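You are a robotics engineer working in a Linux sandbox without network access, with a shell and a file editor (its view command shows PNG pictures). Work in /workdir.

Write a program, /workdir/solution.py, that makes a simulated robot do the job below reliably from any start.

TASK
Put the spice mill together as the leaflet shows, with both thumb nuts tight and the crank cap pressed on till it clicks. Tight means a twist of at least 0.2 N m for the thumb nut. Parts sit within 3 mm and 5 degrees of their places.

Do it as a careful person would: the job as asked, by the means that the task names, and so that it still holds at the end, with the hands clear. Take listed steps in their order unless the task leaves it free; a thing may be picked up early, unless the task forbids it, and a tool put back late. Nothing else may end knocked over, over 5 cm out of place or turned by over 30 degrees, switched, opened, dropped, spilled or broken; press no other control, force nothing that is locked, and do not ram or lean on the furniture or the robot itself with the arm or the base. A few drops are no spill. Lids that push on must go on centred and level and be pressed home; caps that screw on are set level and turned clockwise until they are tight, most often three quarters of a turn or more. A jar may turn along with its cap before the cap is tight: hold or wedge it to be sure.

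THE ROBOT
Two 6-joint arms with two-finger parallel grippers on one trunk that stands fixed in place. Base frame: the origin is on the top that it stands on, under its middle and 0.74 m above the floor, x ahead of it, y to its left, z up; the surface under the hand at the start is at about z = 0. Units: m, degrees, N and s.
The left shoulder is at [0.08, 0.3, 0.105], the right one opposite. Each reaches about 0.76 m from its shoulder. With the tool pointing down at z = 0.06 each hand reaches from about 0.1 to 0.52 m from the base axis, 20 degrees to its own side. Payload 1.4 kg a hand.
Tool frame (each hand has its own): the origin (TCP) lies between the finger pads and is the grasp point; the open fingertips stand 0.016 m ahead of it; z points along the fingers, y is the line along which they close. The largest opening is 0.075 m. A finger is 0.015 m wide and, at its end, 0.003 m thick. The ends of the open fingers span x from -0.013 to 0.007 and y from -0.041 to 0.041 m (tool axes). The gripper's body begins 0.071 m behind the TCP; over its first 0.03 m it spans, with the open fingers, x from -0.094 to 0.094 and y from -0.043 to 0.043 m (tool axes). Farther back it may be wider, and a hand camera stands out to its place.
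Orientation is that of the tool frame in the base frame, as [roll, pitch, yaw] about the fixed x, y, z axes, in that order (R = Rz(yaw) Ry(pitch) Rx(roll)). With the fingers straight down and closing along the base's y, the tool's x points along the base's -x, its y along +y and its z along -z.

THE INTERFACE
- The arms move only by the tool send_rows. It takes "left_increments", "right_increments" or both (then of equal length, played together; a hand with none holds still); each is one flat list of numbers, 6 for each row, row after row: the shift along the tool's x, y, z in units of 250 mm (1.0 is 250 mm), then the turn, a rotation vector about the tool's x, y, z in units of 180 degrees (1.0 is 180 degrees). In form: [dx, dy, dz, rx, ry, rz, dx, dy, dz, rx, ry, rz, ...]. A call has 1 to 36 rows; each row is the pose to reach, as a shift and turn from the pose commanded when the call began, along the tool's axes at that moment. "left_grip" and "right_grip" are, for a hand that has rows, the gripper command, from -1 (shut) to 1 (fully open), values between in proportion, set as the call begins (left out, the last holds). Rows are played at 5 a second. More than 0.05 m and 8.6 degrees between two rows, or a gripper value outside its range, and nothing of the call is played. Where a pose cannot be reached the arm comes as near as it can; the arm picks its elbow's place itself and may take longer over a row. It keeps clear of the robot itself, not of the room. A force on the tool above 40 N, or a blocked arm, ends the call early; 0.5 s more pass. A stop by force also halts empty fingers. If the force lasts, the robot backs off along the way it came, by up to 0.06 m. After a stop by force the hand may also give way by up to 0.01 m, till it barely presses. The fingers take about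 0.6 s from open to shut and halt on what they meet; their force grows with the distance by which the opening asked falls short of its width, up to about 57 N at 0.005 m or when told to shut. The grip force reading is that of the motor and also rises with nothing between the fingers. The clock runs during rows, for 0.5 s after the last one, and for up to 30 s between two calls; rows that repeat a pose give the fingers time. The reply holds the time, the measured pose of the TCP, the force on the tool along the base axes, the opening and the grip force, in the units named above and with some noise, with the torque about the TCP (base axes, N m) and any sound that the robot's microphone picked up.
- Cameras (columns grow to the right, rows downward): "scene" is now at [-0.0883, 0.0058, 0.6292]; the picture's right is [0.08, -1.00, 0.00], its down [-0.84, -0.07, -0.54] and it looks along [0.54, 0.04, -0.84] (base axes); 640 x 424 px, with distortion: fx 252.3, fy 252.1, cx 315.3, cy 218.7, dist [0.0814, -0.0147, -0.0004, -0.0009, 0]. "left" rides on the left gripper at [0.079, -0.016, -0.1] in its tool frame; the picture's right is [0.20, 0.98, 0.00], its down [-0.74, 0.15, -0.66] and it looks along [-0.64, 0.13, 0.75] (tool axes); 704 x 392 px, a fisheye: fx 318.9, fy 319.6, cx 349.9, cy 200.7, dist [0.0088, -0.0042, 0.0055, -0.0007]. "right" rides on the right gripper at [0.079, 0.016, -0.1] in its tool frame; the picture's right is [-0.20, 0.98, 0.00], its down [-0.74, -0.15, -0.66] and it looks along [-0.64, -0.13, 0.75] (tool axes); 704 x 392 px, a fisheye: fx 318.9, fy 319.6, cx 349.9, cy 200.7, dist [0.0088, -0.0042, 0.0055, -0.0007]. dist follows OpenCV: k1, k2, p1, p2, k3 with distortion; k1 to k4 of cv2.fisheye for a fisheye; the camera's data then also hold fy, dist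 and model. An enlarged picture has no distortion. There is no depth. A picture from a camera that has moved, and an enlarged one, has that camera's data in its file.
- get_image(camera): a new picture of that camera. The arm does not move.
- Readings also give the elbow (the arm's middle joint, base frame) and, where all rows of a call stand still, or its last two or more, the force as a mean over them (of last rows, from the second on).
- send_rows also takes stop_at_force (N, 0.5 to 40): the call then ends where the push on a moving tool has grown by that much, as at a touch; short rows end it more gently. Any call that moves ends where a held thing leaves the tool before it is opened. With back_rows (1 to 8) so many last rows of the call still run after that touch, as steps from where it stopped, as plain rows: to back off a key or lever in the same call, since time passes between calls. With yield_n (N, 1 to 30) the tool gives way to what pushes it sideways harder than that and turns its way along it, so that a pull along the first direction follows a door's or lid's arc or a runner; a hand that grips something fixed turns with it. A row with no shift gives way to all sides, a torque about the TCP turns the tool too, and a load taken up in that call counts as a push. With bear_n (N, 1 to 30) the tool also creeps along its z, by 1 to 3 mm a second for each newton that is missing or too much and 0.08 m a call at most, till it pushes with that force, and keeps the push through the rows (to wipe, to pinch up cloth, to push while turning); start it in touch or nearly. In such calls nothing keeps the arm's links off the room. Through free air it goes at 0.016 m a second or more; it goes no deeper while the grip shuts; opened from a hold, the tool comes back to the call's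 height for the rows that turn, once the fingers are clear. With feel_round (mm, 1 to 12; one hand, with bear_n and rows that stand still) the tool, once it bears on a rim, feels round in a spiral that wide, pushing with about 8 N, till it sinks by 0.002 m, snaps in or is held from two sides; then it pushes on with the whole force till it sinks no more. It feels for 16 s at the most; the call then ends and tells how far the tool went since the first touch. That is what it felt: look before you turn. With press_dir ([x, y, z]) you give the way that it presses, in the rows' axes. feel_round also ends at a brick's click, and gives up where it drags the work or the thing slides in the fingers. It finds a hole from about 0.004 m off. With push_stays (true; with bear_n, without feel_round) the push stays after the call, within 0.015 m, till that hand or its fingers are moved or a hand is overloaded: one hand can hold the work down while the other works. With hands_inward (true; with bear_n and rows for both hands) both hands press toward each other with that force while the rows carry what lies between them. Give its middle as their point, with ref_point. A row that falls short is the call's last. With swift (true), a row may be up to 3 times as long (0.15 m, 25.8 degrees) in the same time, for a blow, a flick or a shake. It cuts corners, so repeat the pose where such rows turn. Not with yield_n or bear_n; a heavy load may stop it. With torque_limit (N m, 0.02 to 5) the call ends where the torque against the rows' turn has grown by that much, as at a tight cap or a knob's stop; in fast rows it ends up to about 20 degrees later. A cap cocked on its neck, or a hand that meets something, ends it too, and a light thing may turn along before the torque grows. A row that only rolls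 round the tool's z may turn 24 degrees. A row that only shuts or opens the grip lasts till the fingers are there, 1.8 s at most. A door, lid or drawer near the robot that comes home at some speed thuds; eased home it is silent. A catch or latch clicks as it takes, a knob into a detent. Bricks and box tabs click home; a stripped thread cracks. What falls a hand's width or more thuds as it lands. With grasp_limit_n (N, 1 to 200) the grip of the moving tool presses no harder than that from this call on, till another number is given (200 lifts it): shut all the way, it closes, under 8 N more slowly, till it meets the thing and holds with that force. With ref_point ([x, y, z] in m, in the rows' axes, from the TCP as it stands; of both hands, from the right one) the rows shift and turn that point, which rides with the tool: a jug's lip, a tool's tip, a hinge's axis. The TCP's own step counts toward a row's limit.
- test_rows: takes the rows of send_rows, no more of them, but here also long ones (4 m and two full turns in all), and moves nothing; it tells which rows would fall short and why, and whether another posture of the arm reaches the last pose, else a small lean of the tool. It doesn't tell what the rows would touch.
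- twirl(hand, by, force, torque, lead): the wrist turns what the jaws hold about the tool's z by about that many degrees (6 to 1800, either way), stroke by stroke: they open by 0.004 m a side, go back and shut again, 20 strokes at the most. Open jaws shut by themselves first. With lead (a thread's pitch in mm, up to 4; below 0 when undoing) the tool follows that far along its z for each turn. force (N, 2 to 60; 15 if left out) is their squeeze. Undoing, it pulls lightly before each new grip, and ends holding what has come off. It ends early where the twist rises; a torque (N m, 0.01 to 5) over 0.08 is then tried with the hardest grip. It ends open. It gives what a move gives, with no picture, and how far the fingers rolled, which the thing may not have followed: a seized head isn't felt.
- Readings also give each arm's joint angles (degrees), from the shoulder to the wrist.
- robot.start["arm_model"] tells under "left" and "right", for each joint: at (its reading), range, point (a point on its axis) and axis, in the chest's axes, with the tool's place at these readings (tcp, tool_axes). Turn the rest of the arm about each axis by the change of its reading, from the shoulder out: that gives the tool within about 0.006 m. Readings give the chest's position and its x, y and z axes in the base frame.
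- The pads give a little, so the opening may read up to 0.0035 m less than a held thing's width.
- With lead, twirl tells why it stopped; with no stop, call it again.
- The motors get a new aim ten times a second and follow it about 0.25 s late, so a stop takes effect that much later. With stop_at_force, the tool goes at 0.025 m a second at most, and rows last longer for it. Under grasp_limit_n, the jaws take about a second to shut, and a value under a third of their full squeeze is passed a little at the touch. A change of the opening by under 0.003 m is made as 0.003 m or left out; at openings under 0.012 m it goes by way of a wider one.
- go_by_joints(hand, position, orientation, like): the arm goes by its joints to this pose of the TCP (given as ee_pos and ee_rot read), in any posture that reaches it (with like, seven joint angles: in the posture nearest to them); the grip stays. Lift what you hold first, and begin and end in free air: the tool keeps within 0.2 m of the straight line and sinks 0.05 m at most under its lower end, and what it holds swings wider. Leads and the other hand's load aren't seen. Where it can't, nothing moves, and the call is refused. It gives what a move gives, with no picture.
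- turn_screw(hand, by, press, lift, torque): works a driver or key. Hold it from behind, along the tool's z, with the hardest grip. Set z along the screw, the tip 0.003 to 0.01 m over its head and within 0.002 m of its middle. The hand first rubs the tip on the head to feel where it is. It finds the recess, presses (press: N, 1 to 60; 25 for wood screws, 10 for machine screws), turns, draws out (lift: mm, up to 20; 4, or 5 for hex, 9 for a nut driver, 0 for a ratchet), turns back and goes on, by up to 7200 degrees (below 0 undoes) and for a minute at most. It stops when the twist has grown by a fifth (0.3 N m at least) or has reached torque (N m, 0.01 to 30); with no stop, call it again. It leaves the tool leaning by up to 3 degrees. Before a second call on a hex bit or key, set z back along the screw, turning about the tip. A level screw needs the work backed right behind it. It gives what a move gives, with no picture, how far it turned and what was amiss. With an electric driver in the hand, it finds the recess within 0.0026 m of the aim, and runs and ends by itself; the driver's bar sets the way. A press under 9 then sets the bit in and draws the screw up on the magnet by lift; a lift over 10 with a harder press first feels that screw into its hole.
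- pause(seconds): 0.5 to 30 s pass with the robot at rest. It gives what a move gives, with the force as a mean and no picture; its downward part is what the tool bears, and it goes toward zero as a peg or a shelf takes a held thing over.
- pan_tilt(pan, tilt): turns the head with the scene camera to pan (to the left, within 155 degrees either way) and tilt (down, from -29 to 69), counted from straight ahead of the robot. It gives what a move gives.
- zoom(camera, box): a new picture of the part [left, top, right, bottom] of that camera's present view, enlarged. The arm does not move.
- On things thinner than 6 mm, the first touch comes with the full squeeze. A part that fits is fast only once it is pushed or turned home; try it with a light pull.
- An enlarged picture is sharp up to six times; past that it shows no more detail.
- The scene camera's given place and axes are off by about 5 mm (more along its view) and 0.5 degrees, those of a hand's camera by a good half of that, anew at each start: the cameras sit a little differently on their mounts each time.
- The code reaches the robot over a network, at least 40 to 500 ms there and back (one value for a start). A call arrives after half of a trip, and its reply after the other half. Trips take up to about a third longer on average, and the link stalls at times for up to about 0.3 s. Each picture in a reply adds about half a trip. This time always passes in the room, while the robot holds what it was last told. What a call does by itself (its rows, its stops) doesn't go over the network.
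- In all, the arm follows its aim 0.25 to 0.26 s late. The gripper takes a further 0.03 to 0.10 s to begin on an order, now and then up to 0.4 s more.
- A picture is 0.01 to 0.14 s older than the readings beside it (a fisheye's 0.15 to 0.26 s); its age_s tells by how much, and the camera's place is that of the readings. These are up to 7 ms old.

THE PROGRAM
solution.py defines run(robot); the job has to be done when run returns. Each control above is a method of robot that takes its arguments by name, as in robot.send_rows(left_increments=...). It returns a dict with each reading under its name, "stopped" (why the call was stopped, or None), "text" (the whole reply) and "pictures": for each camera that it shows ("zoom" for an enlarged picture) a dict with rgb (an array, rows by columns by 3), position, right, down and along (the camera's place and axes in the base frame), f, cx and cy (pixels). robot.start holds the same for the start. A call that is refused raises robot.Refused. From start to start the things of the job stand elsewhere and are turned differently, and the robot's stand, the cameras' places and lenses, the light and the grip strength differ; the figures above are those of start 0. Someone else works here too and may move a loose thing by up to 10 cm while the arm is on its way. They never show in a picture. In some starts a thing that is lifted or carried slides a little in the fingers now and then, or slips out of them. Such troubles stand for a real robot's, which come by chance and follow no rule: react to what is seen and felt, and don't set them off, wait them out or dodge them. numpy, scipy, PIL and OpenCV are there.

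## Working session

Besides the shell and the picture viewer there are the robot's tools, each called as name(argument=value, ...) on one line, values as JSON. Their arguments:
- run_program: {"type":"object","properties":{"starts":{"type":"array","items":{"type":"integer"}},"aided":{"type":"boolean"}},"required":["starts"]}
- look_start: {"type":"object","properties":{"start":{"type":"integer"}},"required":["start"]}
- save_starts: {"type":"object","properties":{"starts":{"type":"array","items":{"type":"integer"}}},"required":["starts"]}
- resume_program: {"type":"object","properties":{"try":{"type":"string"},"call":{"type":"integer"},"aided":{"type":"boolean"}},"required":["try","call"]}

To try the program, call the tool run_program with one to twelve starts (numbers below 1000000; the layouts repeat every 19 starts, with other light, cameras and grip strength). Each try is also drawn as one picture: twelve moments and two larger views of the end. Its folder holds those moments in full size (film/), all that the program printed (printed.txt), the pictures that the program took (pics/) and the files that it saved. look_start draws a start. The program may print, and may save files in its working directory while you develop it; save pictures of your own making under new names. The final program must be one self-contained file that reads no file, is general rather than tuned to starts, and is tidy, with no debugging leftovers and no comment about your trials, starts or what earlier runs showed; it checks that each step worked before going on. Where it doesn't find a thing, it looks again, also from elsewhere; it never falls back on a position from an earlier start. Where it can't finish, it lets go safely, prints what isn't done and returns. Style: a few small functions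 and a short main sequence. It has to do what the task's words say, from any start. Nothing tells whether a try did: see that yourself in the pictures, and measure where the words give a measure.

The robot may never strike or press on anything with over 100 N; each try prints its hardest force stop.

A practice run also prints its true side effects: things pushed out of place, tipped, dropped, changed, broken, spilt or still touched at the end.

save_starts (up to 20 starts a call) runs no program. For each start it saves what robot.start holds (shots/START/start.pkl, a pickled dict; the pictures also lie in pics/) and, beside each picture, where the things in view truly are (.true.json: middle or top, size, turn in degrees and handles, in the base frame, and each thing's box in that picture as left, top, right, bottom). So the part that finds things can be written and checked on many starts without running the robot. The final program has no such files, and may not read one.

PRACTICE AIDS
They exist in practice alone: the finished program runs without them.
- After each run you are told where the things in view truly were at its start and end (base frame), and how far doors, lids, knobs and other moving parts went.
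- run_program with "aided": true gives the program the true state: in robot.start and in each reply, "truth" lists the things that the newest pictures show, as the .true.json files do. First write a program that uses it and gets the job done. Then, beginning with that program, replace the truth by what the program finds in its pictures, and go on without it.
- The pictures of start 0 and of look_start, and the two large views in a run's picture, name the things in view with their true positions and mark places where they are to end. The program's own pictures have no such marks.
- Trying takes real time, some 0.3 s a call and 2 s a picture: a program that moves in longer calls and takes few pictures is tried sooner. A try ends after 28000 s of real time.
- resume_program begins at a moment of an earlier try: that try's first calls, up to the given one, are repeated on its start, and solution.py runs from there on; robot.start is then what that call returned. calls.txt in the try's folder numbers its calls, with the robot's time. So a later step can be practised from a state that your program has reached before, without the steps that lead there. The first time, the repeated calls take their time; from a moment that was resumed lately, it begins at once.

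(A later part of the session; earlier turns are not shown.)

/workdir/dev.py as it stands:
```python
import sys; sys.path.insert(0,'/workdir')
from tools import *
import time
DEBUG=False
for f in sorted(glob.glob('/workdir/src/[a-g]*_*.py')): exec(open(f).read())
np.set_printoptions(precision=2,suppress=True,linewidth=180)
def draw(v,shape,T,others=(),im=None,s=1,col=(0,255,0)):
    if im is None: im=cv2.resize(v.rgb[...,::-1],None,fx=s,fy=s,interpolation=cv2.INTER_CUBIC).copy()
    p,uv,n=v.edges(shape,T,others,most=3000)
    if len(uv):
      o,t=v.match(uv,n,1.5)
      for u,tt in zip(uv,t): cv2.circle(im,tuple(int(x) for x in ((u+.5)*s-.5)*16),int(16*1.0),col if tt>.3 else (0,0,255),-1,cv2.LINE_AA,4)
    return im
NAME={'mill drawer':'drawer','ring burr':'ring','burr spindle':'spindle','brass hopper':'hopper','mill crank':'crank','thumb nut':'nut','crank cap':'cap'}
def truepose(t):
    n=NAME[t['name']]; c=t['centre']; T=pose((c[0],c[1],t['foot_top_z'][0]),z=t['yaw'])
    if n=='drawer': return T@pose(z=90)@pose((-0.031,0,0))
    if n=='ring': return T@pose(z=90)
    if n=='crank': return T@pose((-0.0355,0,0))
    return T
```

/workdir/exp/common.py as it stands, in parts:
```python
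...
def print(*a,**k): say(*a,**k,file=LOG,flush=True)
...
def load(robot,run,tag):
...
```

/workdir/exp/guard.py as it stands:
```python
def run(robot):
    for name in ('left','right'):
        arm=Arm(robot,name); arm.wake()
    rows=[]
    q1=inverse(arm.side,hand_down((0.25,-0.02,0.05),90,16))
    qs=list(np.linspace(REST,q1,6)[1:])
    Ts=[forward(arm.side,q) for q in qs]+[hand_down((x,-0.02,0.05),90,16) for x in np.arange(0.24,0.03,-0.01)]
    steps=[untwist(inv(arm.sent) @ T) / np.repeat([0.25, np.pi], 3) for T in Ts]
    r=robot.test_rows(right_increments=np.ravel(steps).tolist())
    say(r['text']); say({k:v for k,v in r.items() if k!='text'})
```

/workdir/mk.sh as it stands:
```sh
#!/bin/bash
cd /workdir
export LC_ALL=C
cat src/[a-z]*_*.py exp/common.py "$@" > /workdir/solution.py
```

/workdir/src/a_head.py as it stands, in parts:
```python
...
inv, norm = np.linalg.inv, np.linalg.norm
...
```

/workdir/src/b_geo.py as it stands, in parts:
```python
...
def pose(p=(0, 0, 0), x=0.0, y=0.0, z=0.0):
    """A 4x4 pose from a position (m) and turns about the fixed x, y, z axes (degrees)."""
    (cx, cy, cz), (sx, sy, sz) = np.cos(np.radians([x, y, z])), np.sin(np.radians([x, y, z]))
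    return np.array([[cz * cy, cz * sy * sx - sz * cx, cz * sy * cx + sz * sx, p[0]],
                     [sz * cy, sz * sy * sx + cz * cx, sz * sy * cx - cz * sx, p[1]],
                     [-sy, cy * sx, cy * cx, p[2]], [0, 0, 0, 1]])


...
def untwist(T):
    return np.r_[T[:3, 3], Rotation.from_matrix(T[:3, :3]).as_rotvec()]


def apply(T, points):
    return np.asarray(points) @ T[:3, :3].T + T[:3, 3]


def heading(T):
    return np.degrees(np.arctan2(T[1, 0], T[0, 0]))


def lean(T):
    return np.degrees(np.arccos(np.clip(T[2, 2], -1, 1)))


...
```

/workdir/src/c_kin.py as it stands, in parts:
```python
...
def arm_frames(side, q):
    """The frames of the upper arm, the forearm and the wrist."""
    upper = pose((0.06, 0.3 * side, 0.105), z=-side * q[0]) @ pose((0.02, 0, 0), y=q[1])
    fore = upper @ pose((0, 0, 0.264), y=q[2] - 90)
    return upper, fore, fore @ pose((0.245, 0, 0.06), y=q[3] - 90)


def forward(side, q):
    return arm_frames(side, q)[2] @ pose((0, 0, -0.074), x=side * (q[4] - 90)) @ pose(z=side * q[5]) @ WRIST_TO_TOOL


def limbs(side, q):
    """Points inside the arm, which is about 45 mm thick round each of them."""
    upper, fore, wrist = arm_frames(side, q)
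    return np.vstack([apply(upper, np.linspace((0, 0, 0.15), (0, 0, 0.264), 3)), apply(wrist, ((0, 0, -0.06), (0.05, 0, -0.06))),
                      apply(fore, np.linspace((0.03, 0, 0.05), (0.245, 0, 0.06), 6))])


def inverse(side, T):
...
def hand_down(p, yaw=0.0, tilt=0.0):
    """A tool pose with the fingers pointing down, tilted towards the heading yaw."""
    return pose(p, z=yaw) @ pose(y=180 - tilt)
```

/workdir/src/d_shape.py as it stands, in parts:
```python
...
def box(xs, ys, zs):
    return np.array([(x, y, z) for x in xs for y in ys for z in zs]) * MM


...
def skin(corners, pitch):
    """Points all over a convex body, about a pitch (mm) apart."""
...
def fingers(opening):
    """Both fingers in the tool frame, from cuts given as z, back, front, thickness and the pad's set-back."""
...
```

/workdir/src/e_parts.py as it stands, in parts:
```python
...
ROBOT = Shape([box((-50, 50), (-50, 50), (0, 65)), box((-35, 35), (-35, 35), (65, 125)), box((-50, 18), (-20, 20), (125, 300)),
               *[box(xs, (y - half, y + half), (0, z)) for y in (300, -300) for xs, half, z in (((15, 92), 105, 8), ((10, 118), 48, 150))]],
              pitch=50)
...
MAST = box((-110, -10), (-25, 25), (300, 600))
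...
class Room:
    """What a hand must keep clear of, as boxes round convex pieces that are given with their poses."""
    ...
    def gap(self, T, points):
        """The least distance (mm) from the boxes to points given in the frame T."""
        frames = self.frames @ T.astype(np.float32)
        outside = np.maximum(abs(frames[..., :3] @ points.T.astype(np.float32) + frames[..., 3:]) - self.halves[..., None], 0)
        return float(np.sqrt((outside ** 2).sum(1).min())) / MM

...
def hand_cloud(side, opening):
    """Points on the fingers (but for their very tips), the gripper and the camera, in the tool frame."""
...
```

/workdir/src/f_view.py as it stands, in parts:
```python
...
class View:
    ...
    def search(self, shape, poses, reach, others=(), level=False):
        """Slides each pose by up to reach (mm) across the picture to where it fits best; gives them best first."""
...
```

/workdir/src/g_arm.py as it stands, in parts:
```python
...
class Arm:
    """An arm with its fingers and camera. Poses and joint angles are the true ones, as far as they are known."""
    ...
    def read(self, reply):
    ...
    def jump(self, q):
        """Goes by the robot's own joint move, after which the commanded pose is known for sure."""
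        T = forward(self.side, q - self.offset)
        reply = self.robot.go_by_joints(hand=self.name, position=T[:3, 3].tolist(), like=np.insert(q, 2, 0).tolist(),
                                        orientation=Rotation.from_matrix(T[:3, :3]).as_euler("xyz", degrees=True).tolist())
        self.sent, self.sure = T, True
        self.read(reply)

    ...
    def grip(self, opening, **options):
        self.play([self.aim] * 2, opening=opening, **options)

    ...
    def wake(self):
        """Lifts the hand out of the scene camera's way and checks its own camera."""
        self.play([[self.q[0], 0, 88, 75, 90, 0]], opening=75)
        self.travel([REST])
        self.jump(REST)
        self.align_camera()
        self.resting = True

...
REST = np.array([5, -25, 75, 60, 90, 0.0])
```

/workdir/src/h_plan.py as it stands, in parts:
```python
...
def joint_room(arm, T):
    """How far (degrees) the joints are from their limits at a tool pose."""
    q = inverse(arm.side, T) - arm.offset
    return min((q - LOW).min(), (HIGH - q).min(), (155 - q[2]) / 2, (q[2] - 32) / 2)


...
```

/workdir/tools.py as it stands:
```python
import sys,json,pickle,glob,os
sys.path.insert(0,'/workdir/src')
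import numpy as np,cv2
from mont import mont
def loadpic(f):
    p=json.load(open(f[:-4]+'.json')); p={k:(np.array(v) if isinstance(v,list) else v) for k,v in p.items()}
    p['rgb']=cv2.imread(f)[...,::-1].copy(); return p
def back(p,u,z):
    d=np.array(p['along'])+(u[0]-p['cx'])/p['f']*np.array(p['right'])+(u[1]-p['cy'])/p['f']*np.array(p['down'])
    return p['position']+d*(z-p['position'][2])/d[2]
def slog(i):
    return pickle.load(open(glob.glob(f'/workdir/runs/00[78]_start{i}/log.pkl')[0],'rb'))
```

```bash
cd /workdir; cut -c1-170 runs/043*/log.txt | grep -v "^  check\|^  patch\|^  align\|TRUTH [mbr]" | head -150; ./mk.sh exp/guard.py
```

```text
plan thumb nut 9.7 right 0 -45 
  spot thumb nut 0.80 [-4.24  2.93  1.45  0.19  0.41 -1.15] #1
  spot thumb nut 0.84 [ 0.92 -0.7  -0.2  -0.14 -0.18  0.13] #2
  BIAS grasp thumb nut 0.83 along -1.26 of 140 [-0.91  1.2   0.47] in tool [-0.17  1.11 11.28]
  hold thumb nut 25.3 50.4N 0.84 [ 1.34  0.1  -0.59  0.42 -0.18 -0.02] [-0.51  0.02 11.67] #3
  hold thumb nut 25.3 50.3N 0.81 [ 0.08  0.08 -0.19  0.3   0.09 -0.02] [-0.41  0.04 11.48] #4
  sight 0.94 [-0.32  3.55  1.97  0.54 -0.17  0.13] #5
  sight 0.96 [ 0.6   1.19  1.47  0.33 -0.06 -0.19] #6
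  sight 0.96 [ 0.28  1.06  0.63  0.28 -0.01 -0.06] #7
  sight 0.96 [ 0.41  1.29  0.65  0.3   0.01 -0.17] #8
   dip (0, 0) [-0.12  0.67 -4.36  0.18  1.09  2.56] [-3.5 -0.8 -1.5]
   advance 0.0 [ 0.27  0.04 -0.91 -0.15  0.38  0.58] [5.6 1.9 1. ]
swing [(6.5, 'right', 0, 330, 15), (8.0, 'right', 0, 315, 30), (9.5, 'right', 0, 315, 45), (11.0, 'right', 0, 0, 60), (12.5, 'right', 0, 345, 75)]
  sight 0.87 [ 0.8   1.58  3.69 -0.5  -1.25  0.18] #9
  sight 0.84 [ 1.39  0.97  3.35  0.64 -1.46 -0.12] #10
  BIAS last thumb nut 0.76 along -7.33 of 137 [-0.65  0.21  8.88] in tool [ 1.97 -0.24  1.68]
TRUTH thumb nut [ 78.86 193.34   9.  ] 9.0 0 [0.0, 0.018]
TRUTH thumb nut [ 59.03 -38.39  92.  ] 51.0 0 [0.083, 0.101]
  sight 0.75 [-0.16 -1.02  0.6   0.44 -0.64 -0.22] #11
  BIAS first thumb nut 0.77 along -6.97 of 136 [-1.22 -0.99  7.52] in tool [3.37 1.44 0.9 ]
  stroke 0 [ 0.04 -0.15  0.06] 24.6 [ 2.31  1.49 -6.17] 500.7 (0.092, -91.0, 0)
  stroke 1 [-0.08 -0.02  0.1 ] 24.6 [ 0.38  1.71 -6.69] 512.2 (0.091, 125.0, 0)
  stroke 2 [-0.08 -0.02  0.09] 24.6 [ 0.76  1.91 -6.14] 523.3 (0.091, -19.0, 0)
  stroke 3 [-0.06 -0.2   0.06] 24.6 [ 0.63  1.56 -6.68] 535.1 (0.091, -162.0, 0)
  stroke 4 [ 0.   -0.14  0.06] 24.5 [-0.1   1.37 -6.29] 545.8 (0.09, 54.0, 0)
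  stroke 5 [-0.03 -0.13  0.08] 24.6 [ 0.29  1.38 -6.4 ] 556.4 (0.09, -90.0, 0)
  stroke 6 [ 0.06 -0.09  0.06] 24.5 [ 0.3   1.59 -7.  ] 568.1 (0.089, 127.0, 0)
  stroke 7 [-0.02 -0.13  0.06] 24.6 [ 1.05  1.55 -6.65] 578.8 (0.089, -17.0, 0)
  stroke 8 [-0.02  0.01  0.06] 24.5 [ 0.24  1.44 -6.25] 589.9 (0.089, -162.0, 0)
  stroke 9 [-0.02 -0.09  0.08] 24.5 [ 0.31  1.47 -6.89] 601.1 (0.088, 54.0, 0)
  stroke 10 [ 0.   -0.02  0.05] 24.6 [ 0.06  1.64 -6.96] 612.1 (0.088, -90.0, 0)
  stroke 11 [-0.1  -0.03  0.08] 24.5 [-0.01  1.48 -6.74] 622.6 (0.087, 126.0, 0)
  stroke 12 [ 0.02 -0.12  0.07] 24.5 [ 0.32  1.36 -6.25] 633.8 (0.087, -17.0, 0)
  stroke 13 [-0.13  0.01  0.05] 24.5 [-0.3   1.51 -7.98] 644.2 (0.087, -161.0, 0)
  stroke 14 [-0.06 -0.19  0.08] 24.6 [ 0.78  1.3  -7.19] 654.9 (0.086, 54.0, 0)
   STOP 396 stopped in row 6 (right hand): the torque grew by the amount asked; the commanded pose is now the measured one
  stop 15 [-0.37  0.35 -0.38] [-2.6  2.2  0. ] 24.3 81
TRUTH thumb nut [ 78.86 193.34   9.  ] 9.0 0 [0.0, 0.018]
TRUTH thumb nut [ 59.03 -38.39  86.  ] -21.0 0 [0.077, 0.095]
  sight 0.95 [ 1.31  0.66  1.27  0.4  -0.14 -0.22] #12
  spot thumb nut 0.76 [-0.53 -0.11  1.52 -0.27  1.05  0.02] #13
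  confirm thumb nut True [-0.53 -0.11  1.52 -0.27  1.05  0.02]
  BIAS seat thumb nut 0.76 along -1.61 of 167 [-0.4  -0.07  1.64] in tool [ 6.49  2.12 46.75]
CHECKPOINT 4 403 t 670.2
plan thumb nut 8.1 left 16 -30 
  spot thumb nut 0.85 [-2.76 -1.47 -1.06 -0.1  -0.02 -1.29] #14
  spot thumb nut 0.88 [ 0.33  0.89 -0.38  0.32 -0.11 -0.09] #15
  BIAS grasp thumb nut 0.89 along -0.83 of 136 [-0.82 -0.86  0.83] in tool [-0.76  0.17 13.44]
  hold thumb nut 25.0 50.1N 0.92 [-0.4   0.02 -0.61  0.02  0.04  0.04] [-0.59  0.02 13.44] #16
  hold thumb nut 25.0 49.8N 0.86 [ 0.24  0.   -0.33 -0.17 -0.11  0.09] [-0.38  0.06 13.11] #17
  sight 0.79 [-1.86 -1.8  -0.26 -0.2  -0.08 -0.33] #18
  sight 0.77 [ 0.82 -0.44 -0.76 -0.08 -0.27  0.21] #19
  sight 0.79 [ 0.64 -0.7  -0.49 -0.16 -0.19  0.06] #20
  sight 0.77 [ 0.42 -0.36 -0.64 -0.09 -0.16  0.04] #21
   dip (0, 0) [-0.36 -0.11 -2.22  0.47  0.19 -0.66] [-0.4  1.2  1.7]
   dip shake [-0.48  1.3  -2.78  0.78  0.2  -0.53] [-1.7  3.6 -1.8]
   advance 0.1 [-0.38  1.32  0.51  0.41  0.04 -0.17] [ 3.4 -6.6  2.7]
swing [(6.5, 'left', 16, 315, 15), (8.0, 'left', 24, 300, 30), (9.5, 'left', 24, 300, 45), (11.0, 'left', 24, 300, 60), (7.6, 'left', 24, 300, 75), (6.5, 'right', 0, 120,
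  sight 0.78 [-0.04 -0.77  0.59 -0.54  0.1   0.18] #22
  sight 0.74 [-0.37 -1.3  -0.01 -0.35  0.06  0.27] #23
  BIAS last thumb nut 0.86 along -3.99 of 131 [-0.2  0.9  6.4] in tool [-0.23  1.33  2.91]
TRUTH thumb nut [-46.09  60.41  92.  ] -21.0 0 [0.083, 0.101]
TRUTH thumb nut [ 59.03 -38.39  86.  ] -21.0 0 [0.077, 0.095]
  sight 0.78 [ 0.37  0.27  0.01  0.44 -0.17  0.04] #24
  BIAS first thumb nut 0.84 along -3.70 of 136 [-0.34  0.58  6.62] in tool [-2.56  0.12  8.  ]
  stroke 0 [0.21 0.17 0.06] 25.6 [1.45 0.66 3.14] 756.9 (0.092, -143.0, 0)
   STOP 459 stopped in row 5 (left hand): the torque grew by the amount asked; the commanded pose is now the measured one
  stop 1 [ 0.47 -0.11 -0.13] [-2.5  3.2 -1. ] 24.8 15
TRUTH thumb nut [-46.09  60.41  92.  ] -159.0 0 [0.083, 0.101]
TRUTH thumb nut [ 59.03 -38.39  86.  ] -21.0 0 [0.077, 0.095]
  sight 0.78 [-0.24 -0.16 -0.98  0.55 -0.35  0.25] #25
  spot thumb nut 0.81 [-0.09  0.49  6.52  0.1  -0.51  0.04] #26
  confirm thumb nut True [-0.09  0.49  6.52  0.1  -0.51  0.04]
  BIAS seat thumb nut 0.79 along -4.65 of 167 [-0.4   0.48  6.79] in tool [-0.62  1.31 44.39]
Mishap: the thumb nut is not on its seat.
swing [(6.5, 'left', 16, 315, 15), (8.0, 'left', 24, 300, 30), (9.5, 'left', 24, 300, 45), (11.0, 'left', 24, 300, 60), (7.6, 'left', 24, 300, 75), (6.5, 'right', 0, 120,
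  sight 0.79 [-0.62 -1.53  0.49 -0.59  0.07  0.05] #27
  sight 0.75 [-0.58 -1.34  0.42 -0.43  0.13  0.13] #28
  BIAS last thumb nut 0.82 along -4.13 of 134 [-0.04  1.01  6.19] in tool [2.09 0.84 8.27]
TRUTH thumb nut [-46.09  60.41  92.  ] -159.0 0 [0.083, 0.101]
TRUTH thumb nut [ 59.03 -38.39  86.  ] -21.0 0 [0.077, 0.095]
  sight 0.77 [ 0.6   0.08  0.08  0.39 -0.24  0.23] #29
  BIAS first thumb nut 0.81 along -2.97 of 131 [0.23 0.29 6.2 ] in tool [-0.38 -0.66  4.27]
  stroke 0 [0.05 0.03 0.1 ] 25.3 [1.84 0.57 4.74] 803.3 (0.091, 88.0, 0)
  stroke 1 [0.22 0.18 0.11] 25.6 [0.95 0.54 3.05] 816.2 (0.091, -30.0, 0)
  stroke 2 [0.1  0.   0.08] 24.8 [1.19 0.86 4.03] 826.6 (0.091, -154.0, 0)
  stroke 3 [0.23 0.24 0.1 ] 24.6 [1.54 0.37 2.1 ] 839.6 (0.09, 94.0, 0)
  stroke 4 [0.11 0.13 0.11] 25.4 [0.78 0.38 3.45] 851.2 (0.09, -26.0, 0)
  stroke 5 [0.23 0.2  0.08] 25.3 [0.98 0.4  2.56] 864.4 (0.09, -147.0, 0)
  stroke 6 [0.24 0.1  0.08] 24.6 [0.58 0.41 2.68] 879.1 (0.089, 95.0, 0)
   STOP 528 stopped in row 4 (left hand): the torque grew by the amount asked; the commanded pose is now the measured one
  stop 7 [ 0.49 -0.09 -0.08] [-1.7  3.6 -3. ] 25.4 13
TRUTH thumb nut [-46.09  60.41  89.  ] 83.0 0 [0.08, 0.098]
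TRUTH thumb nut [ 59.03 -38.39  86.  ] -21.0 0 [0.077, 0.095]
  sight 0.77 [-0.21  0.18 -1.09  0.5  -0.32  0.2 ] #30
  spot thumb nut 0.79 [ 0.02  0.37  4.07 -0.25 -0.47  0.22] #31
  confirm thumb nut True [ 0.02  0.37  4.07 -0.25 -0.47  0.22]
  BIAS seat thumb nut 0.80 along -3.13 of 170 [-0.42  0.51  4.39] in tool [-0.82 -1.62 50.65]
Mishap: the thumb nut is not on its seat.
swing [(6.5, 'left', 16, 315, 15), (8.0, 'left', 24, 300, 30), (9.5, 'left', 24, 300, 45), (11.0, 'left', 24, 300, 60), (7.6, 'left', 24, 300, 75), (6.5, 'right', 0, 120,
  sight 0.78 [-0.62 -1.47  0.75 -0.57  0.1   0.11] #32
  sight 0.75 [-0.87 -1.66  0.37 -0.45  0.12  0.06] #33
  BIAS last thumb nut 0.87 along -2.91 of 133 [0.05 1.05 3.89] in tool [2.38 0.14 8.65]
TRUTH thumb nut [-46.09  60.41  89.  ] 84.0 0 [0.08, 0.098]
TRUTH thumb nut [ 59.03 -38.39  86.  ] -21.0 0 [0.077, 0.095]
  sight 0.77 [ 0.54 -0.14  0.18  0.38 -0.25  0.21] #34
  BIAS first thumb nut 0.88 along -1.99 of 134 [0.18 0.28 4.07] in tool [-0.49 -4.11  9.82]
  stroke 0 [0.25 0.22 0.08] 25.4 [1.25 0.42 4.04] 928.7 (0.089, -35.0, 0)
  stroke 1 [0.37 0.36 0.06] 24.6 [0.08 0.29 3.88] 939.9 (0.089, -154.0, 0)
  stroke 2 [0.06 0.09 0.1 ] 25.1 [0.32 0.18 3.36] 951.3 (0.088, 88.0, 0)
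   STOP 570 stopped in row 13 (left hand): the torque grew by the amount asked; the commanded pose is now the measured one
  stop 3 [ 0.33  0.3  -0.03] [ 0.3 -1.8 -1.3] 25.6 107
TRUTH thumb nut [-46.09  60.41  88.  ] -32.0 0 [0.079, 0.097]
TRUTH thumb nut [ 59.03 -38.39  86.  ] -21.0 0 [0.077, 0.095]
  sight 0.76 [-0.54 -1.23  0.23 -0.44  0.11  0.19] #35
  spot thumb nut 0.86 [ 0.04  0.54  2.47 -0.66 -0.17 -0.35] #36
  confirm thumb nut True [ 0.04  0.54  2.47 -0.66 -0.17 -0.35]
  BIAS seat thumb nut 0.86 along -2.17 of 171 [0.12 0.79 2.56] in tool [-3.39  2.34 50.46]
Mishap: the thumb nut is not on its seat.
Not fitted: thumb nut, crank, crank cap.
TRUTH thumb nut [-46.09  60.41  88.  ] -32.0 0 [0.079, 0.097]
TRUTH thumb nut [ 59.03 -38.39  86.  ] -21.0 0 [0.077, 0.095]
TRUTH crank cap [-219.38  164.09    9.  ] -80.0 0 [0.0, 0.018]
```

run_program(starts=[0], aided=true)

```text
start 0: the program ran to its end; ended at 12 s after 9 calls; force stops 0; side effects: none; picture: runs/044_start0/film.png
truly, at the start (base frame, m): mill drawer middle [0.131, 0.158, 0.02], turned -140.0 degrees; burr spindle middle [0.38, 0.508, 0.063], turned -83.0 degrees; brass hopper middle [0.539, -0.054, 0.032], turned 16.0 degrees; mill crank middle [0.138, 0.031, 0.016], turned -44.0 degrees; thumb nut middle [0.251, 0.034, 0.009], turned -29.0 degrees; thumb nut middle [0.133, -0.16, 0.009], turned -130.0 degrees; crank cap middle [0.415, 0.32, 0.009], turned -14.0 degrees; leaflet middle [0.581, 0.453, 0.133], turned -103.0 degrees; spindle block middle [0.38, 0.508, 0.008], turned -83.0 degrees
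truly, at the end (base frame, m): mill drawer middle [0.131, 0.158, 0.02], turned -140.0 degrees; ring burr middle [0.183, 0.41, 0.013], turned 13.0 degrees; burr spindle middle [0.38, 0.508, 0.063], turned -83.0 degrees; brass hopper middle [0.539, -0.054, 0.032], turned 16.0 degrees; mill crank middle [0.138, 0.031, 0.016], turned -44.0 degrees; thumb nut middle [0.251, 0.034, 0.009], turned -29.0 degrees; thumb nut middle [0.133, -0.16, 0.009], turned -130.0 degrees; crank cap middle [0.415, 0.32, 0.009], turned -14.0 degrees
right hand would fall short: row 21, 22, 23, 24, 25, 26 (row 21: the arm would meet the robot's body; short by 0.006 m and 0.0 degrees; no clear posture reaches the last pose from here)
{'stopped': None, 'right hand would fall short': "row 21, 22, 23, 24, 25, 26 (row 21: the arm would meet the robot's body; short by 0.006 m and 0.0 degrees; no clear posture reaches the last pose from here)", 'truth': [{'name': 'mill drawer', 'centre': [0.131, 0.158, 0.02], 'size': [0.065, 0.114, 0.039], 'yaw': -140.0, 'tilt': 0, 'foot_top_z': [0.0, 0.039]}, {'name': 'burr spindle', 'centre': [0.38, 0.508, 0.063], 'size': [0.025, 0.025, 0.11], 'yaw': -83.0, 'tilt': 0, 'foot_top_z': [0.008, 0.118]}, {'name': 'brass hopper', 'centre': [0.539, -0.054, 0.032], 'size': [0.168, 0.07, 0.063], 'yaw': 16.0, 'tilt': 0, 'foot_top_z': [0.0, 0.063]}, {'name': 'mill crank', 'centre': [0.138, 0.031, 0.016], 'size': [0.09, 0.021, 0.033], 'yaw': -44.0, 'tilt': 0, 'foot_top_z': [0.0, 0.033]}, {'name': 'thumb nut', 'centre': [0.251, 0.034, 0.009], 'size': [0.027, 0.025, 0.018], 'yaw': -29.0, 'tilt': 0, 'foot_top_z': [0.0, 0.018]}, {'name': 'thumb nut', 'centre': [0.133, -0.16, 0.009], 'size': [0.027, 0.025, 0.018], 'yaw': -130.0, 'tilt': 0, 'foot_top_z': [0.0, 0.018]}, {'name': 'crank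 cap', 'centre': [0.415, 0.32, 0.009], 'size': [0.018, 0.018, 0.018], 'yaw': -14.0, 'tilt': 0, 'foot_top_z': [0.0, 0.018]}], 'pictures': {}}
```

```bash
cd /workdir; cat > exp/guard.py <<'EOF'
import re
def run(robot):
    arms=[Arm(robot,name) for name in ('left','right')]
    for arm in arms: arm.wake()
    rng=np.random.default_rng(1); out=[]
    for opening in (75,30):
      for arm in arms: arm.grip(opening); arm.jump(REST)
      n=0
      while n<(320 if opening==75 else 160):
        arm=arms[n%2]
        y,z,h,t=rng.uniform(-.3,.3),rng.uniform(.02,.12),rng.uniform(0,360),rng.choice([0,8,16,24,32,40,48])
        p0=np.array([.27,y+rng.uniform(-.05,.05),z]); p1=np.array([.03,y,z])
        Ts=[hand_down(p0+(p1-p0)*s,h,t) for s in np.linspace(0,1,31)]
        ok=[joint_room(arm,T)>1 for T in Ts]
        k=ok.index(False) if False in ok else 31
        if k<10: continue
        Ts=Ts[:k]
        Ts=[forward(arm.side,q) for q in np.linspace(REST,inverse(arm.side,Ts[0]),6)[1:-1]]+Ts
        steps=[untwist(inv(arm.sent) @ T) / np.repeat([0.25, np.pi], 3) for T in Ts]
        try: r=robot.test_rows(**{arm.name+'_increments':np.ravel(steps).tolist()})
        except robot.Refused as e: continue
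        out.append((arm.side,opening,Ts,r['text'])); n+=1
    pickle.dump(out,open('guard.pkl','wb'))
EOF
./mk.sh exp/guard.py
```

```text
(no output)
```

run_program(starts=[0], aided=true)

```text
start 0: the program ran to its end; ended at 145 s after 496 calls; force stops 0; side effects: none; picture: runs/045_start0/film.png
truly, at the start (base frame, m): mill drawer middle [0.131, 0.158, 0.02], turned -140.0 degrees; burr spindle middle [0.38, 0.508, 0.063], turned -83.0 degrees; brass hopper middle [0.539, -0.054, 0.032], turned 16.0 degrees; mill crank middle [0.138, 0.031, 0.016], turned -44.0 degrees; thumb nut middle [0.251, 0.034, 0.009], turned -29.0 degrees; thumb nut middle [0.133, -0.16, 0.009], turned -130.0 degrees; crank cap middle [0.415, 0.32, 0.009], turned -14.0 degrees; leaflet middle [0.581, 0.453, 0.133], turned -103.0 degrees; spindle block middle [0.38, 0.508, 0.008], turned -83.0 degrees
truly, at the end (base frame, m): mill drawer middle [0.131, 0.158, 0.02], turned -140.0 degrees; ring burr middle [0.183, 0.41, 0.013], turned 13.0 degrees; burr spindle middle [0.38, 0.508, 0.063], turned -83.0 degrees; brass hopper middle [0.539, -0.054, 0.032], turned 16.0 degrees; mill crank middle [0.138, 0.031, 0.016], turned -44.0 degrees; thumb nut middle [0.251, 0.034, 0.009], turned -29.0 degrees; thumb nut middle [0.133, -0.16, 0.009], turned -130.0 degrees; crank cap middle [0.415, 0.32, 0.009], turned -14.0 degrees
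```

```bash
cd /workdir; cat > tmp/guard.py <<'EOF'
from dev import *
exec(open('/workdir/src/h_plan.py').read())
import pickle,re,collections
out=pickle.load(open(glob.glob('runs/045*/guard.pkl')[0],'rb'))
print(collections.Counter(re.sub(r'[\d.]+','',(re.search(r'\(row \d+: ([^;]*)',o[3]) or [0,o[3][:60]])[1]) for o in out))
trunk=[(np.eye(4),c) for c in ROBOT.pieces[:3]]+[(np.eye(4),MAST)]
def gaps(side,op,T):
    q=inverse(side,T); c=hand_cloud(side,op); res=[]
    for room in (Room(trunk),Room([(np.eye(4),c) for c in ROBOT.pieces[3:]])):
        res+=[room.gap(T,c),room.gap(np.eye(4),limbs(side,q))-45]
    return np.array(res)
bad=[];good=[]
for side,op,Ts,text in out:
    m=re.search(r'\(row (\d+): ([^;]*)',text)
    k=int(m[1])-1 if m else len(Ts)
    if k<5: continue
    good.append(gaps(side,op,Ts[k-1]))
    if m and 'meet' in m[2]: bad.append((side,op,Ts[k],gaps(side,op,Ts[k]),m[2],gaps(side,op,Ts[k-1])))
bad.sort(key=lambda b:-b[3].min())
for side,op,T,g,why,g0 in bad[:45]: print(side,op,T[:3,3]*1000,round(heading(T@pose(y=180))),round(180-lean(T)),g,inverse(side,T).round(),why[19:])
print(len(bad),np.percentile([b[3].min() for b in bad],[10,25,50,75,90,100]))
EOF
python3 tmp/guard.py
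```

```text
Counter({"the arm would meet the robot's body": 313, 'every row is in reach': 153, 'the arm would meet the other arm': 14})
-1 75 [  78.   -200.75  109.68] 87 0 [80.15 66.32 38.85 41.5 ] [ 82. -29. 129.  79.  90.  -5.] the robot's body
-1 75 [  46.   -147.98   42.57] 36 0 [36.16 41.92 30.08 52.57] [ 83. -18. 139.  59.  90.  47.] the robot's body
-1 30 [ 70.   163.98  53.48] 145 40 [59.8  48.34 28.17 51.34] [ 81.  31.  85.  45.  54. -58.] the robot's body
-1 30 [  54.   -168.95   73.16] 30 8 [76.71 61.9  27.58 39.07] [ 85. -31. 138.  69.  97.  55.] the robot's body
-1 75 [  86.   -160.29   65.07] 5 16 [67.34 72.29 25.73 39.12] [ 81. -31. 139.  67. 105.  75.] the robot's body
-1 75 [ 110.   -160.8    49.46] -15 24 [48.33 66.3  23.34 44.92] [ 81. -26. 141.  68. 114.  97.] the robot's body
-1 75 [  94.   -144.11   36.07] -11 16 [43.75 65.77 23.24 47.83] [ 79. -23. 142.  61. 106.  90.] the robot's body
1 75 [ 94.   198.51  90.34] -89 0 [71.01 78.51 22.34 42.88] [ 76. -28. 133.  74.  90. -12.] the robot's body
1 75 [174.   269.64  84.57] -19 0 [203.45 238.91  16.57  46.48] [ 16. -25. 133.  72.  90.  -3.] the robot's body
1 75 [ 86.  152.2  30.9] -19 16 [52.44 67.34 15.72 41.73] [ 81. -29. 146.  55. 104.  61.] the robot's body
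-1 75 [ 142.   -208.8   111.55] 57 16 [140.61 175.06  13.92  25.78] [ 48. -40. 133.  71.  88.  -8.] the robot's body
-1 75 [ 86.   142.49  40.24] 33 8 [45.28 29.35 11.74 48.78] [85. 42. 65. 68. 96. 51.] the robot's body
1 75 [ 246.   -193.41   23.6 ] 3 48 [138.87  48.95  10.97  12.64] [ 80.  58.  46.  68. 138.  79.] the robot's body
1 75 [  62.   -210.72  103.02] -96 24 [52.58 15.69 10.2  54.04] [89. 45. 48. 63. 87. -6.] the other arm
-1 75 [ 94.   147.79  45.48] 35 24 [27.99  9.84 16.64 51.99] [ 88.  33.  80.  52. 109.  50.] the robot's body
1 75 [  86.   -172.4    48.55] -141 40 [57.97 55.1   9.65 51.04] [ 79.  32.  84.  42.  56. -55.] the robot's body
1 75 [ 102.   -196.52   76.55] -53 32 [40.88 15.95  9.14 52.09] [ 89.  35.  72.  46. 108.  31.] the other arm
-1 30 [ 190.   -268.49   90.38] 22 8 [221.82 239.15   8.22  41.05] [ 15. -29. 133.  68.  89.  -7.] the robot's body
1 75 [  86.   -144.4    51.54] -170 8 [53.93  7.41 31.58 53.08] [ 89.  41.  64.  73.  82. -81.] the robot's body
-1 75 [ 126.   -188.21   68.02] 118 0 [83.06 85.17  5.48 45.66] [ 73. -25. 137.  68.  90. -45.] the robot's body
-1 75 [  70.   -182.87   70.36] 47 8 [65.48 80.12  4.3  36.05] [ 80. -34. 140.  67.  94.  32.] the robot's body
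1 75 [ 142.   -181.99   27.5 ] -46 16 [50.87 45.26  4.26 39.76] [81. 48. 58. 61. 99. 33.] the robot's body
1 75 [190.   297.48  24.62] 75 8 [183.68 215.96   4.16  40.22] [ -7. -30. 148.  58.  97.  67.] the robot's body
1 30 [ 94.   162.82  24.6 ] -130 24 [ 73.18 120.53   2.41  32.95] [ 66. -36. 151.  53.  69. -61.] the robot's body
-1 30 [ 46.   -89.07 101.24] 107 40 [39.29 74.91  2.19 28.92] [ 87. -42. 143.  41.  77. -16.] the robot's body
-1 30 [70.   -8.36 48.97] 152 40 [  2.12  73.46 128.24  60.  ] [ 74.   0. 125.  46.  51. -75.] the robot's body
1 75 [134.   183.72  41.38] 37 8 [ 63.62 170.35   2.11  40.35] [ 49. -30. 144.  65.  98.  86.] the robot's body
-1 75 [  46.   -192.93   83.32] 40 0 [66.93 72.13  1.75 39.26] [ 82. -31. 136.  74.  90.  41.] the robot's body
1 75 [126.   162.89  27.81] 50 16 [ 25.9  112.69   1.39  49.38] [ 66. -22. 143.  65. 104. 116.] the robot's body
-1 30 [126.   221.32  45.89] 116 40 [107.91  59.81   1.38  50.76] [ 78.  37.  79.  31.  67. -31.] the robot's body
1 75 [ 142.   -230.24   23.88] -120 40 [115.21  68.08   1.18  50.62] [ 76.  42.  75.  32.  64. -36.] the robot's body
1 75 [182.   274.97  46.87] -91 8 [164.35 233.02   1.18  36.29] [ 20. -33. 145.  66.  82. -70.] the robot's body
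1 30 [38.   98.45 84.67] -113 32 [31.18 52.27  1.12 34.16] [ 91. -36. 141.  45.  78. -19.] the robot's body
1 75 [174.   309.67  98.34] 108 0 [251.9  166.8    0.16  30.99] [-27. -37. 136.  81.  90.  81.] the robot's body
-1 30 [  38.   -149.87   97.72] 111 16 [53.02 45.48  0.08 36.94] [ 98. -33. 133.  64.  86. -13.] the robot's body
1 75 [166.   290.78 116.17] -99 8 [198.95 238.87   0.    30.91] [ 16. -38. 131.  86.  82. -83.] the robot's body
1 75 [190.    -7.14  47.4 ] 3 48 [  0.    28.85 148.04  56.73] [ 83.  12. 115.  49. 138.  84.] the robot's body
-1 75 [ 182.   -180.36   96.85] 76 48 [152.31 236.19   0.    20.92] [ 16. -50. 147.  55.  50. -50.] the robot's body
-1 75 [ 190.   -278.24   68.84] 77 32 [213.46 200.26   0.    34.43] [-13. -35. 142.  73.  58. -90.] the robot's body
1 75 [246.   287.81  40.12] -4 16 [226.34 234.1    0.    48.57] [  4. -23. 141.  45.  90.  -0.] the robot's body
-1 75 [ 54.   -47.12  88.52] 56 8 [  0.     3.29 114.72  59.92] [ 89.  -2. 114.  61.  94.  32.] the robot's body
1 75 [158.   207.34  51.67] 8 32 [104.99 131.78   0.    26.19] [ 64. -42. 149.  62. 120.  69.] the robot's body
-1 75 [ 158.   -225.03   58.67] 122 24 [165.13 227.49   0.    36.33] [ 25. -33. 142.  74.  66. -98.] the robot's body
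-1 75 [126.   155.15  26.54] 60 48 [ 0.   11.51 21.22 53.97] [ 87.  19. 116.   0. 110.  19.] the robot's body
1 75 [182.   272.75  65.81] -59 32 [205.93 201.84   0.    24.27] [-10. -47. 147.  67.  61. -65.] the robot's body
326 [-18.03   0.     0.     0.     0.64  38.85]
```

```bash
cd /workdir; cat > tmp/guard2.py <<'EOF'
from dev import *
exec(open('/workdir/src/h_plan.py').read())
import pickle,re,collections
out=pickle.load(open(glob.glob('runs/045*/guard.pkl')[0],'rb'))
def seg(P,a,b):
    a,b=np.array(a,float),np.array(b,float); t=np.clip((P-a)@(b-a)/((b-a)@(b-a)),0,1); return norm(P-a-t[:,None]*(b-a),axis=1).min()*1000
def cyl(P,xy,z0,z1):
    P=P[(P[:,2]>z0)&(P[:,2]<z1)]
    return norm(P[:,:2]-xy,axis=1).min()*1000 if len(P) else 999
G=['fing','palm','body','cam','wrist','fore']; O=['t0-65','t65-125','t125-300','t300+','base0-60','base60-150','upper','obase','oupper']
@functools.cache
def groups(side,op):
    reach,camera=max(op/2+25,50),-16*side
    return [fingers(op).cloud]+[skin(c,10) for c in (box((-95, 15), (-reach, reach), (-100, -58)), box((-85, 0), (-40, 40), (-200, -100)),box((15, 96), (camera - 20, camera + 20), (-130, -82)))]
def D(side,op,T):
    q=inverse(side,T); L=limbs(side,q); up=arm_frames(side,q)[0]; ou=arm_frames(-side,REST)[0]
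    gs=[apply(T,g) for g in groups(side,op)]+[L[3:5],np.linspace(L[5],L[-1],20)]
    return np.array([[cyl(P,(0,0),-1,.065),cyl(P,(0,0),.065,.125),cyl(P,(-.016,0),.125,.3),cyl(P,(-.04,0),.3,1),cyl(P,(.06,.3*side),-1,.06),cyl(P,(.06,.3*side),.06,.15),seg(P,up[:3,3],apply(up,(0,0,.264))) if k<5 else 999,cyl(P,(.06,-.3*side),-1,.15),seg(P,ou[:3,3],apply(ou,(0,0,.264)))] for k,P in enumerate(gs)])
bad=[];good=[]
for side,op,Ts,text in out:
    m=re.search(r'\(row (\d+): ([^;]*)',text)
    k=int(m[1])-1 if m else len(Ts)
    if k<5: continue
    good+=[D(side,op,T) for T in Ts[max(4,k-6):k]]
    if m and 'meet' in m[2]: bad.append(D(side,op,Ts[k]))
good=np.array(good);bad=np.array(bad); lo=good.min(0)
print('      ',O)
for g,r in zip(G,lo): print(g.ljust(6),r.round())
ex=bad-lo; who=collections.defaultdict(list)
for e,b in zip(ex,bad):
    e=np.where(b>130,999,e)
    i,j=np.unravel_index(e.argmin(),e.shape); who[G[i],O[j]].append(round(b[i,j]))
for k,v in sorted(who.items()): print(k,len(v),sorted(v)[::max(1,len(v)//12)],max(v))
pickle.dump((good,bad),open('tmp/gd.pkl','wb'))
EOF
python3 tmp/guard2.py
```

```text
       ['t0-65', 't65-125', 't125-300', 't300+', 'base0-60', 'base60-150', 'upper', 'obase', 'oupper']
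fing   [ 33.  11.  11. 999.  73.  38.  42.  60.  51.]
palm   [ 26.   0.   1. 999. 128.  25.  30.  46.  32.]
body   [999.  23.   0.   5. 999.  39.  48.  80.  62.]
cam    [ 29.   1.   0. 999.  58.  22.  20.  70.  73.]
wrist  [999. 999.  22.  43. 999. 999. 132. 999.  95.]
fore   [999. 999.  17.  18. 999. 999. 999. 999. 153.]
('body', 'base60-150') 1 [32] 32
('body', 'obase') 3 [86, 101, 106] 106
('body', 't125-300') 2 [2, 3] 3
('body', 't65-125') 1 [16] 16
('body', 'upper') 4 [43, 48, 51, 66] 66
('cam', 'base0-60') 1 [51] 51
('cam', 'base60-150') 6 [18, 22, 34, 34, 35, 40] 40
('cam', 'obase') 1 [67] 67
('cam', 't0-65') 14 [28, 29, 31, 34, 35, 36, 37, 37, 39, 40, 41, 43, 43, 43] 43
('cam', 't125-300') 24 [1, 1, 2, 3, 3, 4, 5, 7, 8, 9, 11, 13] 17
('cam', 't65-125') 23 [2, 2, 2, 3, 4, 4, 4, 4, 4, 5, 5, 5, 6, 7, 8, 11, 11, 12, 13, 18, 18, 21, 24] 24
('cam', 'upper') 41 [19, 28, 30, 31, 33, 35, 36, 36, 38, 40, 42, 42, 45, 46] 47
('fing', 'base0-60') 7 [65, 69, 75, 77, 81, 91, 111] 111
('fing', 'base60-150') 1 [32] 32
('fing', 'obase') 5 [63, 63, 69, 80, 97] 97
('fing', 'oupper') 4 [47, 49, 51, 52] 52
('fing', 't0-65') 39 [30, 36, 42, 44, 45, 46, 47, 47, 49, 49, 50, 52, 52] 55
('fing', 't125-300') 3 [6, 16, 24] 24
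('fing', 't65-125') 16 [4, 6, 6, 9, 11, 15, 17, 18, 20, 20, 22, 23, 27, 28, 32, 36] 36
('fing', 'upper') 63 [37, 39, 40, 41, 42, 44, 45, 45, 46, 48, 51, 57, 69] 76
('fore', 't125-300') 1 [20] 20
('fore', 't300+') 1 [25] 25
('palm', 'obase') 9 [42, 43, 43, 52, 65, 66, 73, 81, 83] 83
('palm', 'oupper') 3 [30, 31, 34] 34
('palm', 't0-65') 1 [18] 18
('palm', 't125-300') 20 [1, 2, 2, 2, 2, 3, 3, 4, 5, 5, 8, 9, 10, 12, 13, 13, 14, 14, 14, 16] 16
('palm', 't65-125') 11 [1, 9, 11, 16, 17, 17, 19, 23, 24, 26, 33] 33
('palm', 'upper') 12 [25, 27, 27, 27, 27, 31, 33, 35, 37, 41, 47, 59] 59
('wrist', 'oupper') 4 [98, 114, 114, 116] 116
('wrist', 't125-300') 3 [13, 22, 52] 52
('wrist', 't300+') 1 [36] 36
('wrist', 'upper') 1 [127] 127
```

```bash
cd /workdir; cat > tmp/guard3.py <<'EOF'
exec(open('tmp/guard2.py').read().split('bad=[]')[0])
import sys
for run,idx in (('042_start0',None),('042_start4',None)):
    L=open(f'runs/{run}/lag.txt').read().split('\n')
    for l in L:
        w=l.split()
        if not w or w[1]!='-1': continue
        v=np.array(w[3:],float); 
        if (w[0] in('follow','settle') and run[-1]=='0') or (run[-1]=='4' and v[12]>40):
            T=forward(-1,v[12:18]); d=D(-1,75 if run[-1]=='0' else 40,T); 
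            print(run,w[0],v[6:12].round(),(v[12:18]-v[6:12]).round(1),T[:3,3]*1000,[(G[i],O[j],round(d[i,j])) for i,j in zip(*np.nonzero(d<75))])
EOF
python3 tmp/guard3.py | cut -c1-330; grep -n "calib" runs/042_start[04]/log.txt
```

```text
042_start0 follow [ 80.  33.  83.  38.  67. -42.] [ 0.4  1.2  1.  -1.3  0.6  0.8] [102.25 184.82  30.02] [('palm', 'obase', 70), ('palm', 'oupper', 62)]
042_start0 follow [ 81.  33.  83.  37.  67. -43.] [ 0.  -0.   0.   0.   0.1  0.1] [100.7  189.39  44.31] [('palm', 'obase', 67), ('palm', 'oupper', 64)]
042_start0 follow [ 78.  42.  65.  51.  74. -40.] [ 0.5  1.2  1.7 -1.9  0.7  0.7] [142.46 199.82  30.48] [('palm', 'obase', 67), ('palm', 'oupper', 59)]
042_start0 follow [ 78.  42.  66.  50.  74. -40.] [ 0.  -0.   0.1 -0.  -0.   0. ] [143.63 199.99  44.16] [('palm', 'obase', 69), ('palm', 'oupper', 64)]
042_start0 follow [ 76.  36.  78.  38.  69. -40.] [ 0.5  1.4  0.7 -1.4  0.9  0.9] [146.53 198.82  32.82] []
042_start0 follow [ 76.  36.  78.  37.  68. -40.] [ 0.  -0.   0.1 -0.1  0.1  0. ] [145.04 201.78  46.67] []
042_start4 travel [ 68. -27. 122.  51. 111.  32.] [ 0.5 -0.5  1.  -1.7  1.3  1.5] [192.24 -77.49 164.42] []
042_start4 travel [ 54.  14.  83.  70. 104.  52.] [ 0.2  1.3 -1.1  1.1  1.2  1.3] [279.82 -11.   139.92] []
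042_start4 travel [ 81.  16. 100.  63.  89.  14.] [-0.  -0.1  0.  -0.1 -0.  -0. ] [93.32 -1.33 66.48] [('fing', 't0-65', 69), ('fing', 't65-125', 53), ('fing', 't125-300', 64), ('palm', 't65-125', 67), ('palm', 't125-300', 59), ('cam', 't125-300', 67)]
042_start4 travel [ 82.  17. 100.  62.  88.  14.] [ 0.2  0.1  1.3  1.5 -0.7  1. ] [ 81.09 -12.39  55.  ] [('fing', 't0-65', 55), ('fing', 't65-125', 38), ('palm', 't65-125', 32), ('palm', 't125-300', 50), ('body', 't125-300', 66), ('cam', 't125-300', 61)]
042_start4 follow [ 82.  18. 105.  56.  88.  14.] [-0.   1.   1.3 -1.4 -0.2 -0.3] [86.75 -3.29 23.42] [('fing', 't0-65', 53), ('fing', 't65-125', 42), ('palm', 't65-125', 37), ('body', 't65-125', 54), ('body', 't125-300', 70), ('cam', 't65-125', 48), ('cam', 't125-300', 64)]
042_start4 follow [ 82.  19. 107.  54.  88.  14.] [-0.   1.   1.3 -1.6 -0.2 -0.6] [87.83 -2.39 11.49] [('fing', 't0-65', 48), ('fing', 't65-125', 44), ('palm', 't65-125', 38), ('body', 't65-125', 55), ('body', 't125-300', 71), ('cam', 't65-125', 49), ('cam', 't125-300', 65)]
042_start4 grip [ 82.  19. 107.  54.  88.  14.] [-0.   1.   1.3 -1.5 -0.2 -0.5] [87.83 -2.39 11.49] [('fing', 't0-65', 48), ('fing', 't65-125', 44), ('palm', 't65-125', 38), ('body', 't65-125', 55), ('body', 't125-300', 71), ('cam', 't65-125', 49), ('cam', 't125-300', 65)]
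042_start4 follow [ 82.  17. 103.  59.  88.  14.] [ 0.1 -1.9 -1.   1.4 -0.1  0. ] [88.64  3.14 59.53] [('fing', 't0-65', 63), ('fing', 't65-125', 44), ('palm', 't65-125', 39), ('palm', 't125-300', 55), ('body', 't125-300', 71), ('cam', 't125-300', 63)]
runs/042_start0/log.txt:30:calib [ 1.9  -0.21  0.23 -3.56  1.17  2.13 -2.7   0.84  0.19  2.03 -1.68 -2.86  8.11 -7.7  -1.19] rms 0.5403929929442206
runs/042_start4/log.txt:30:calib [-1.53  0.73  0.64  3.72 -1.29  2.55  1.13 -0.13  0.38  0.69  1.39 -1.86 -6.1   5.04  1.28] rms 0.8458042162367272
```

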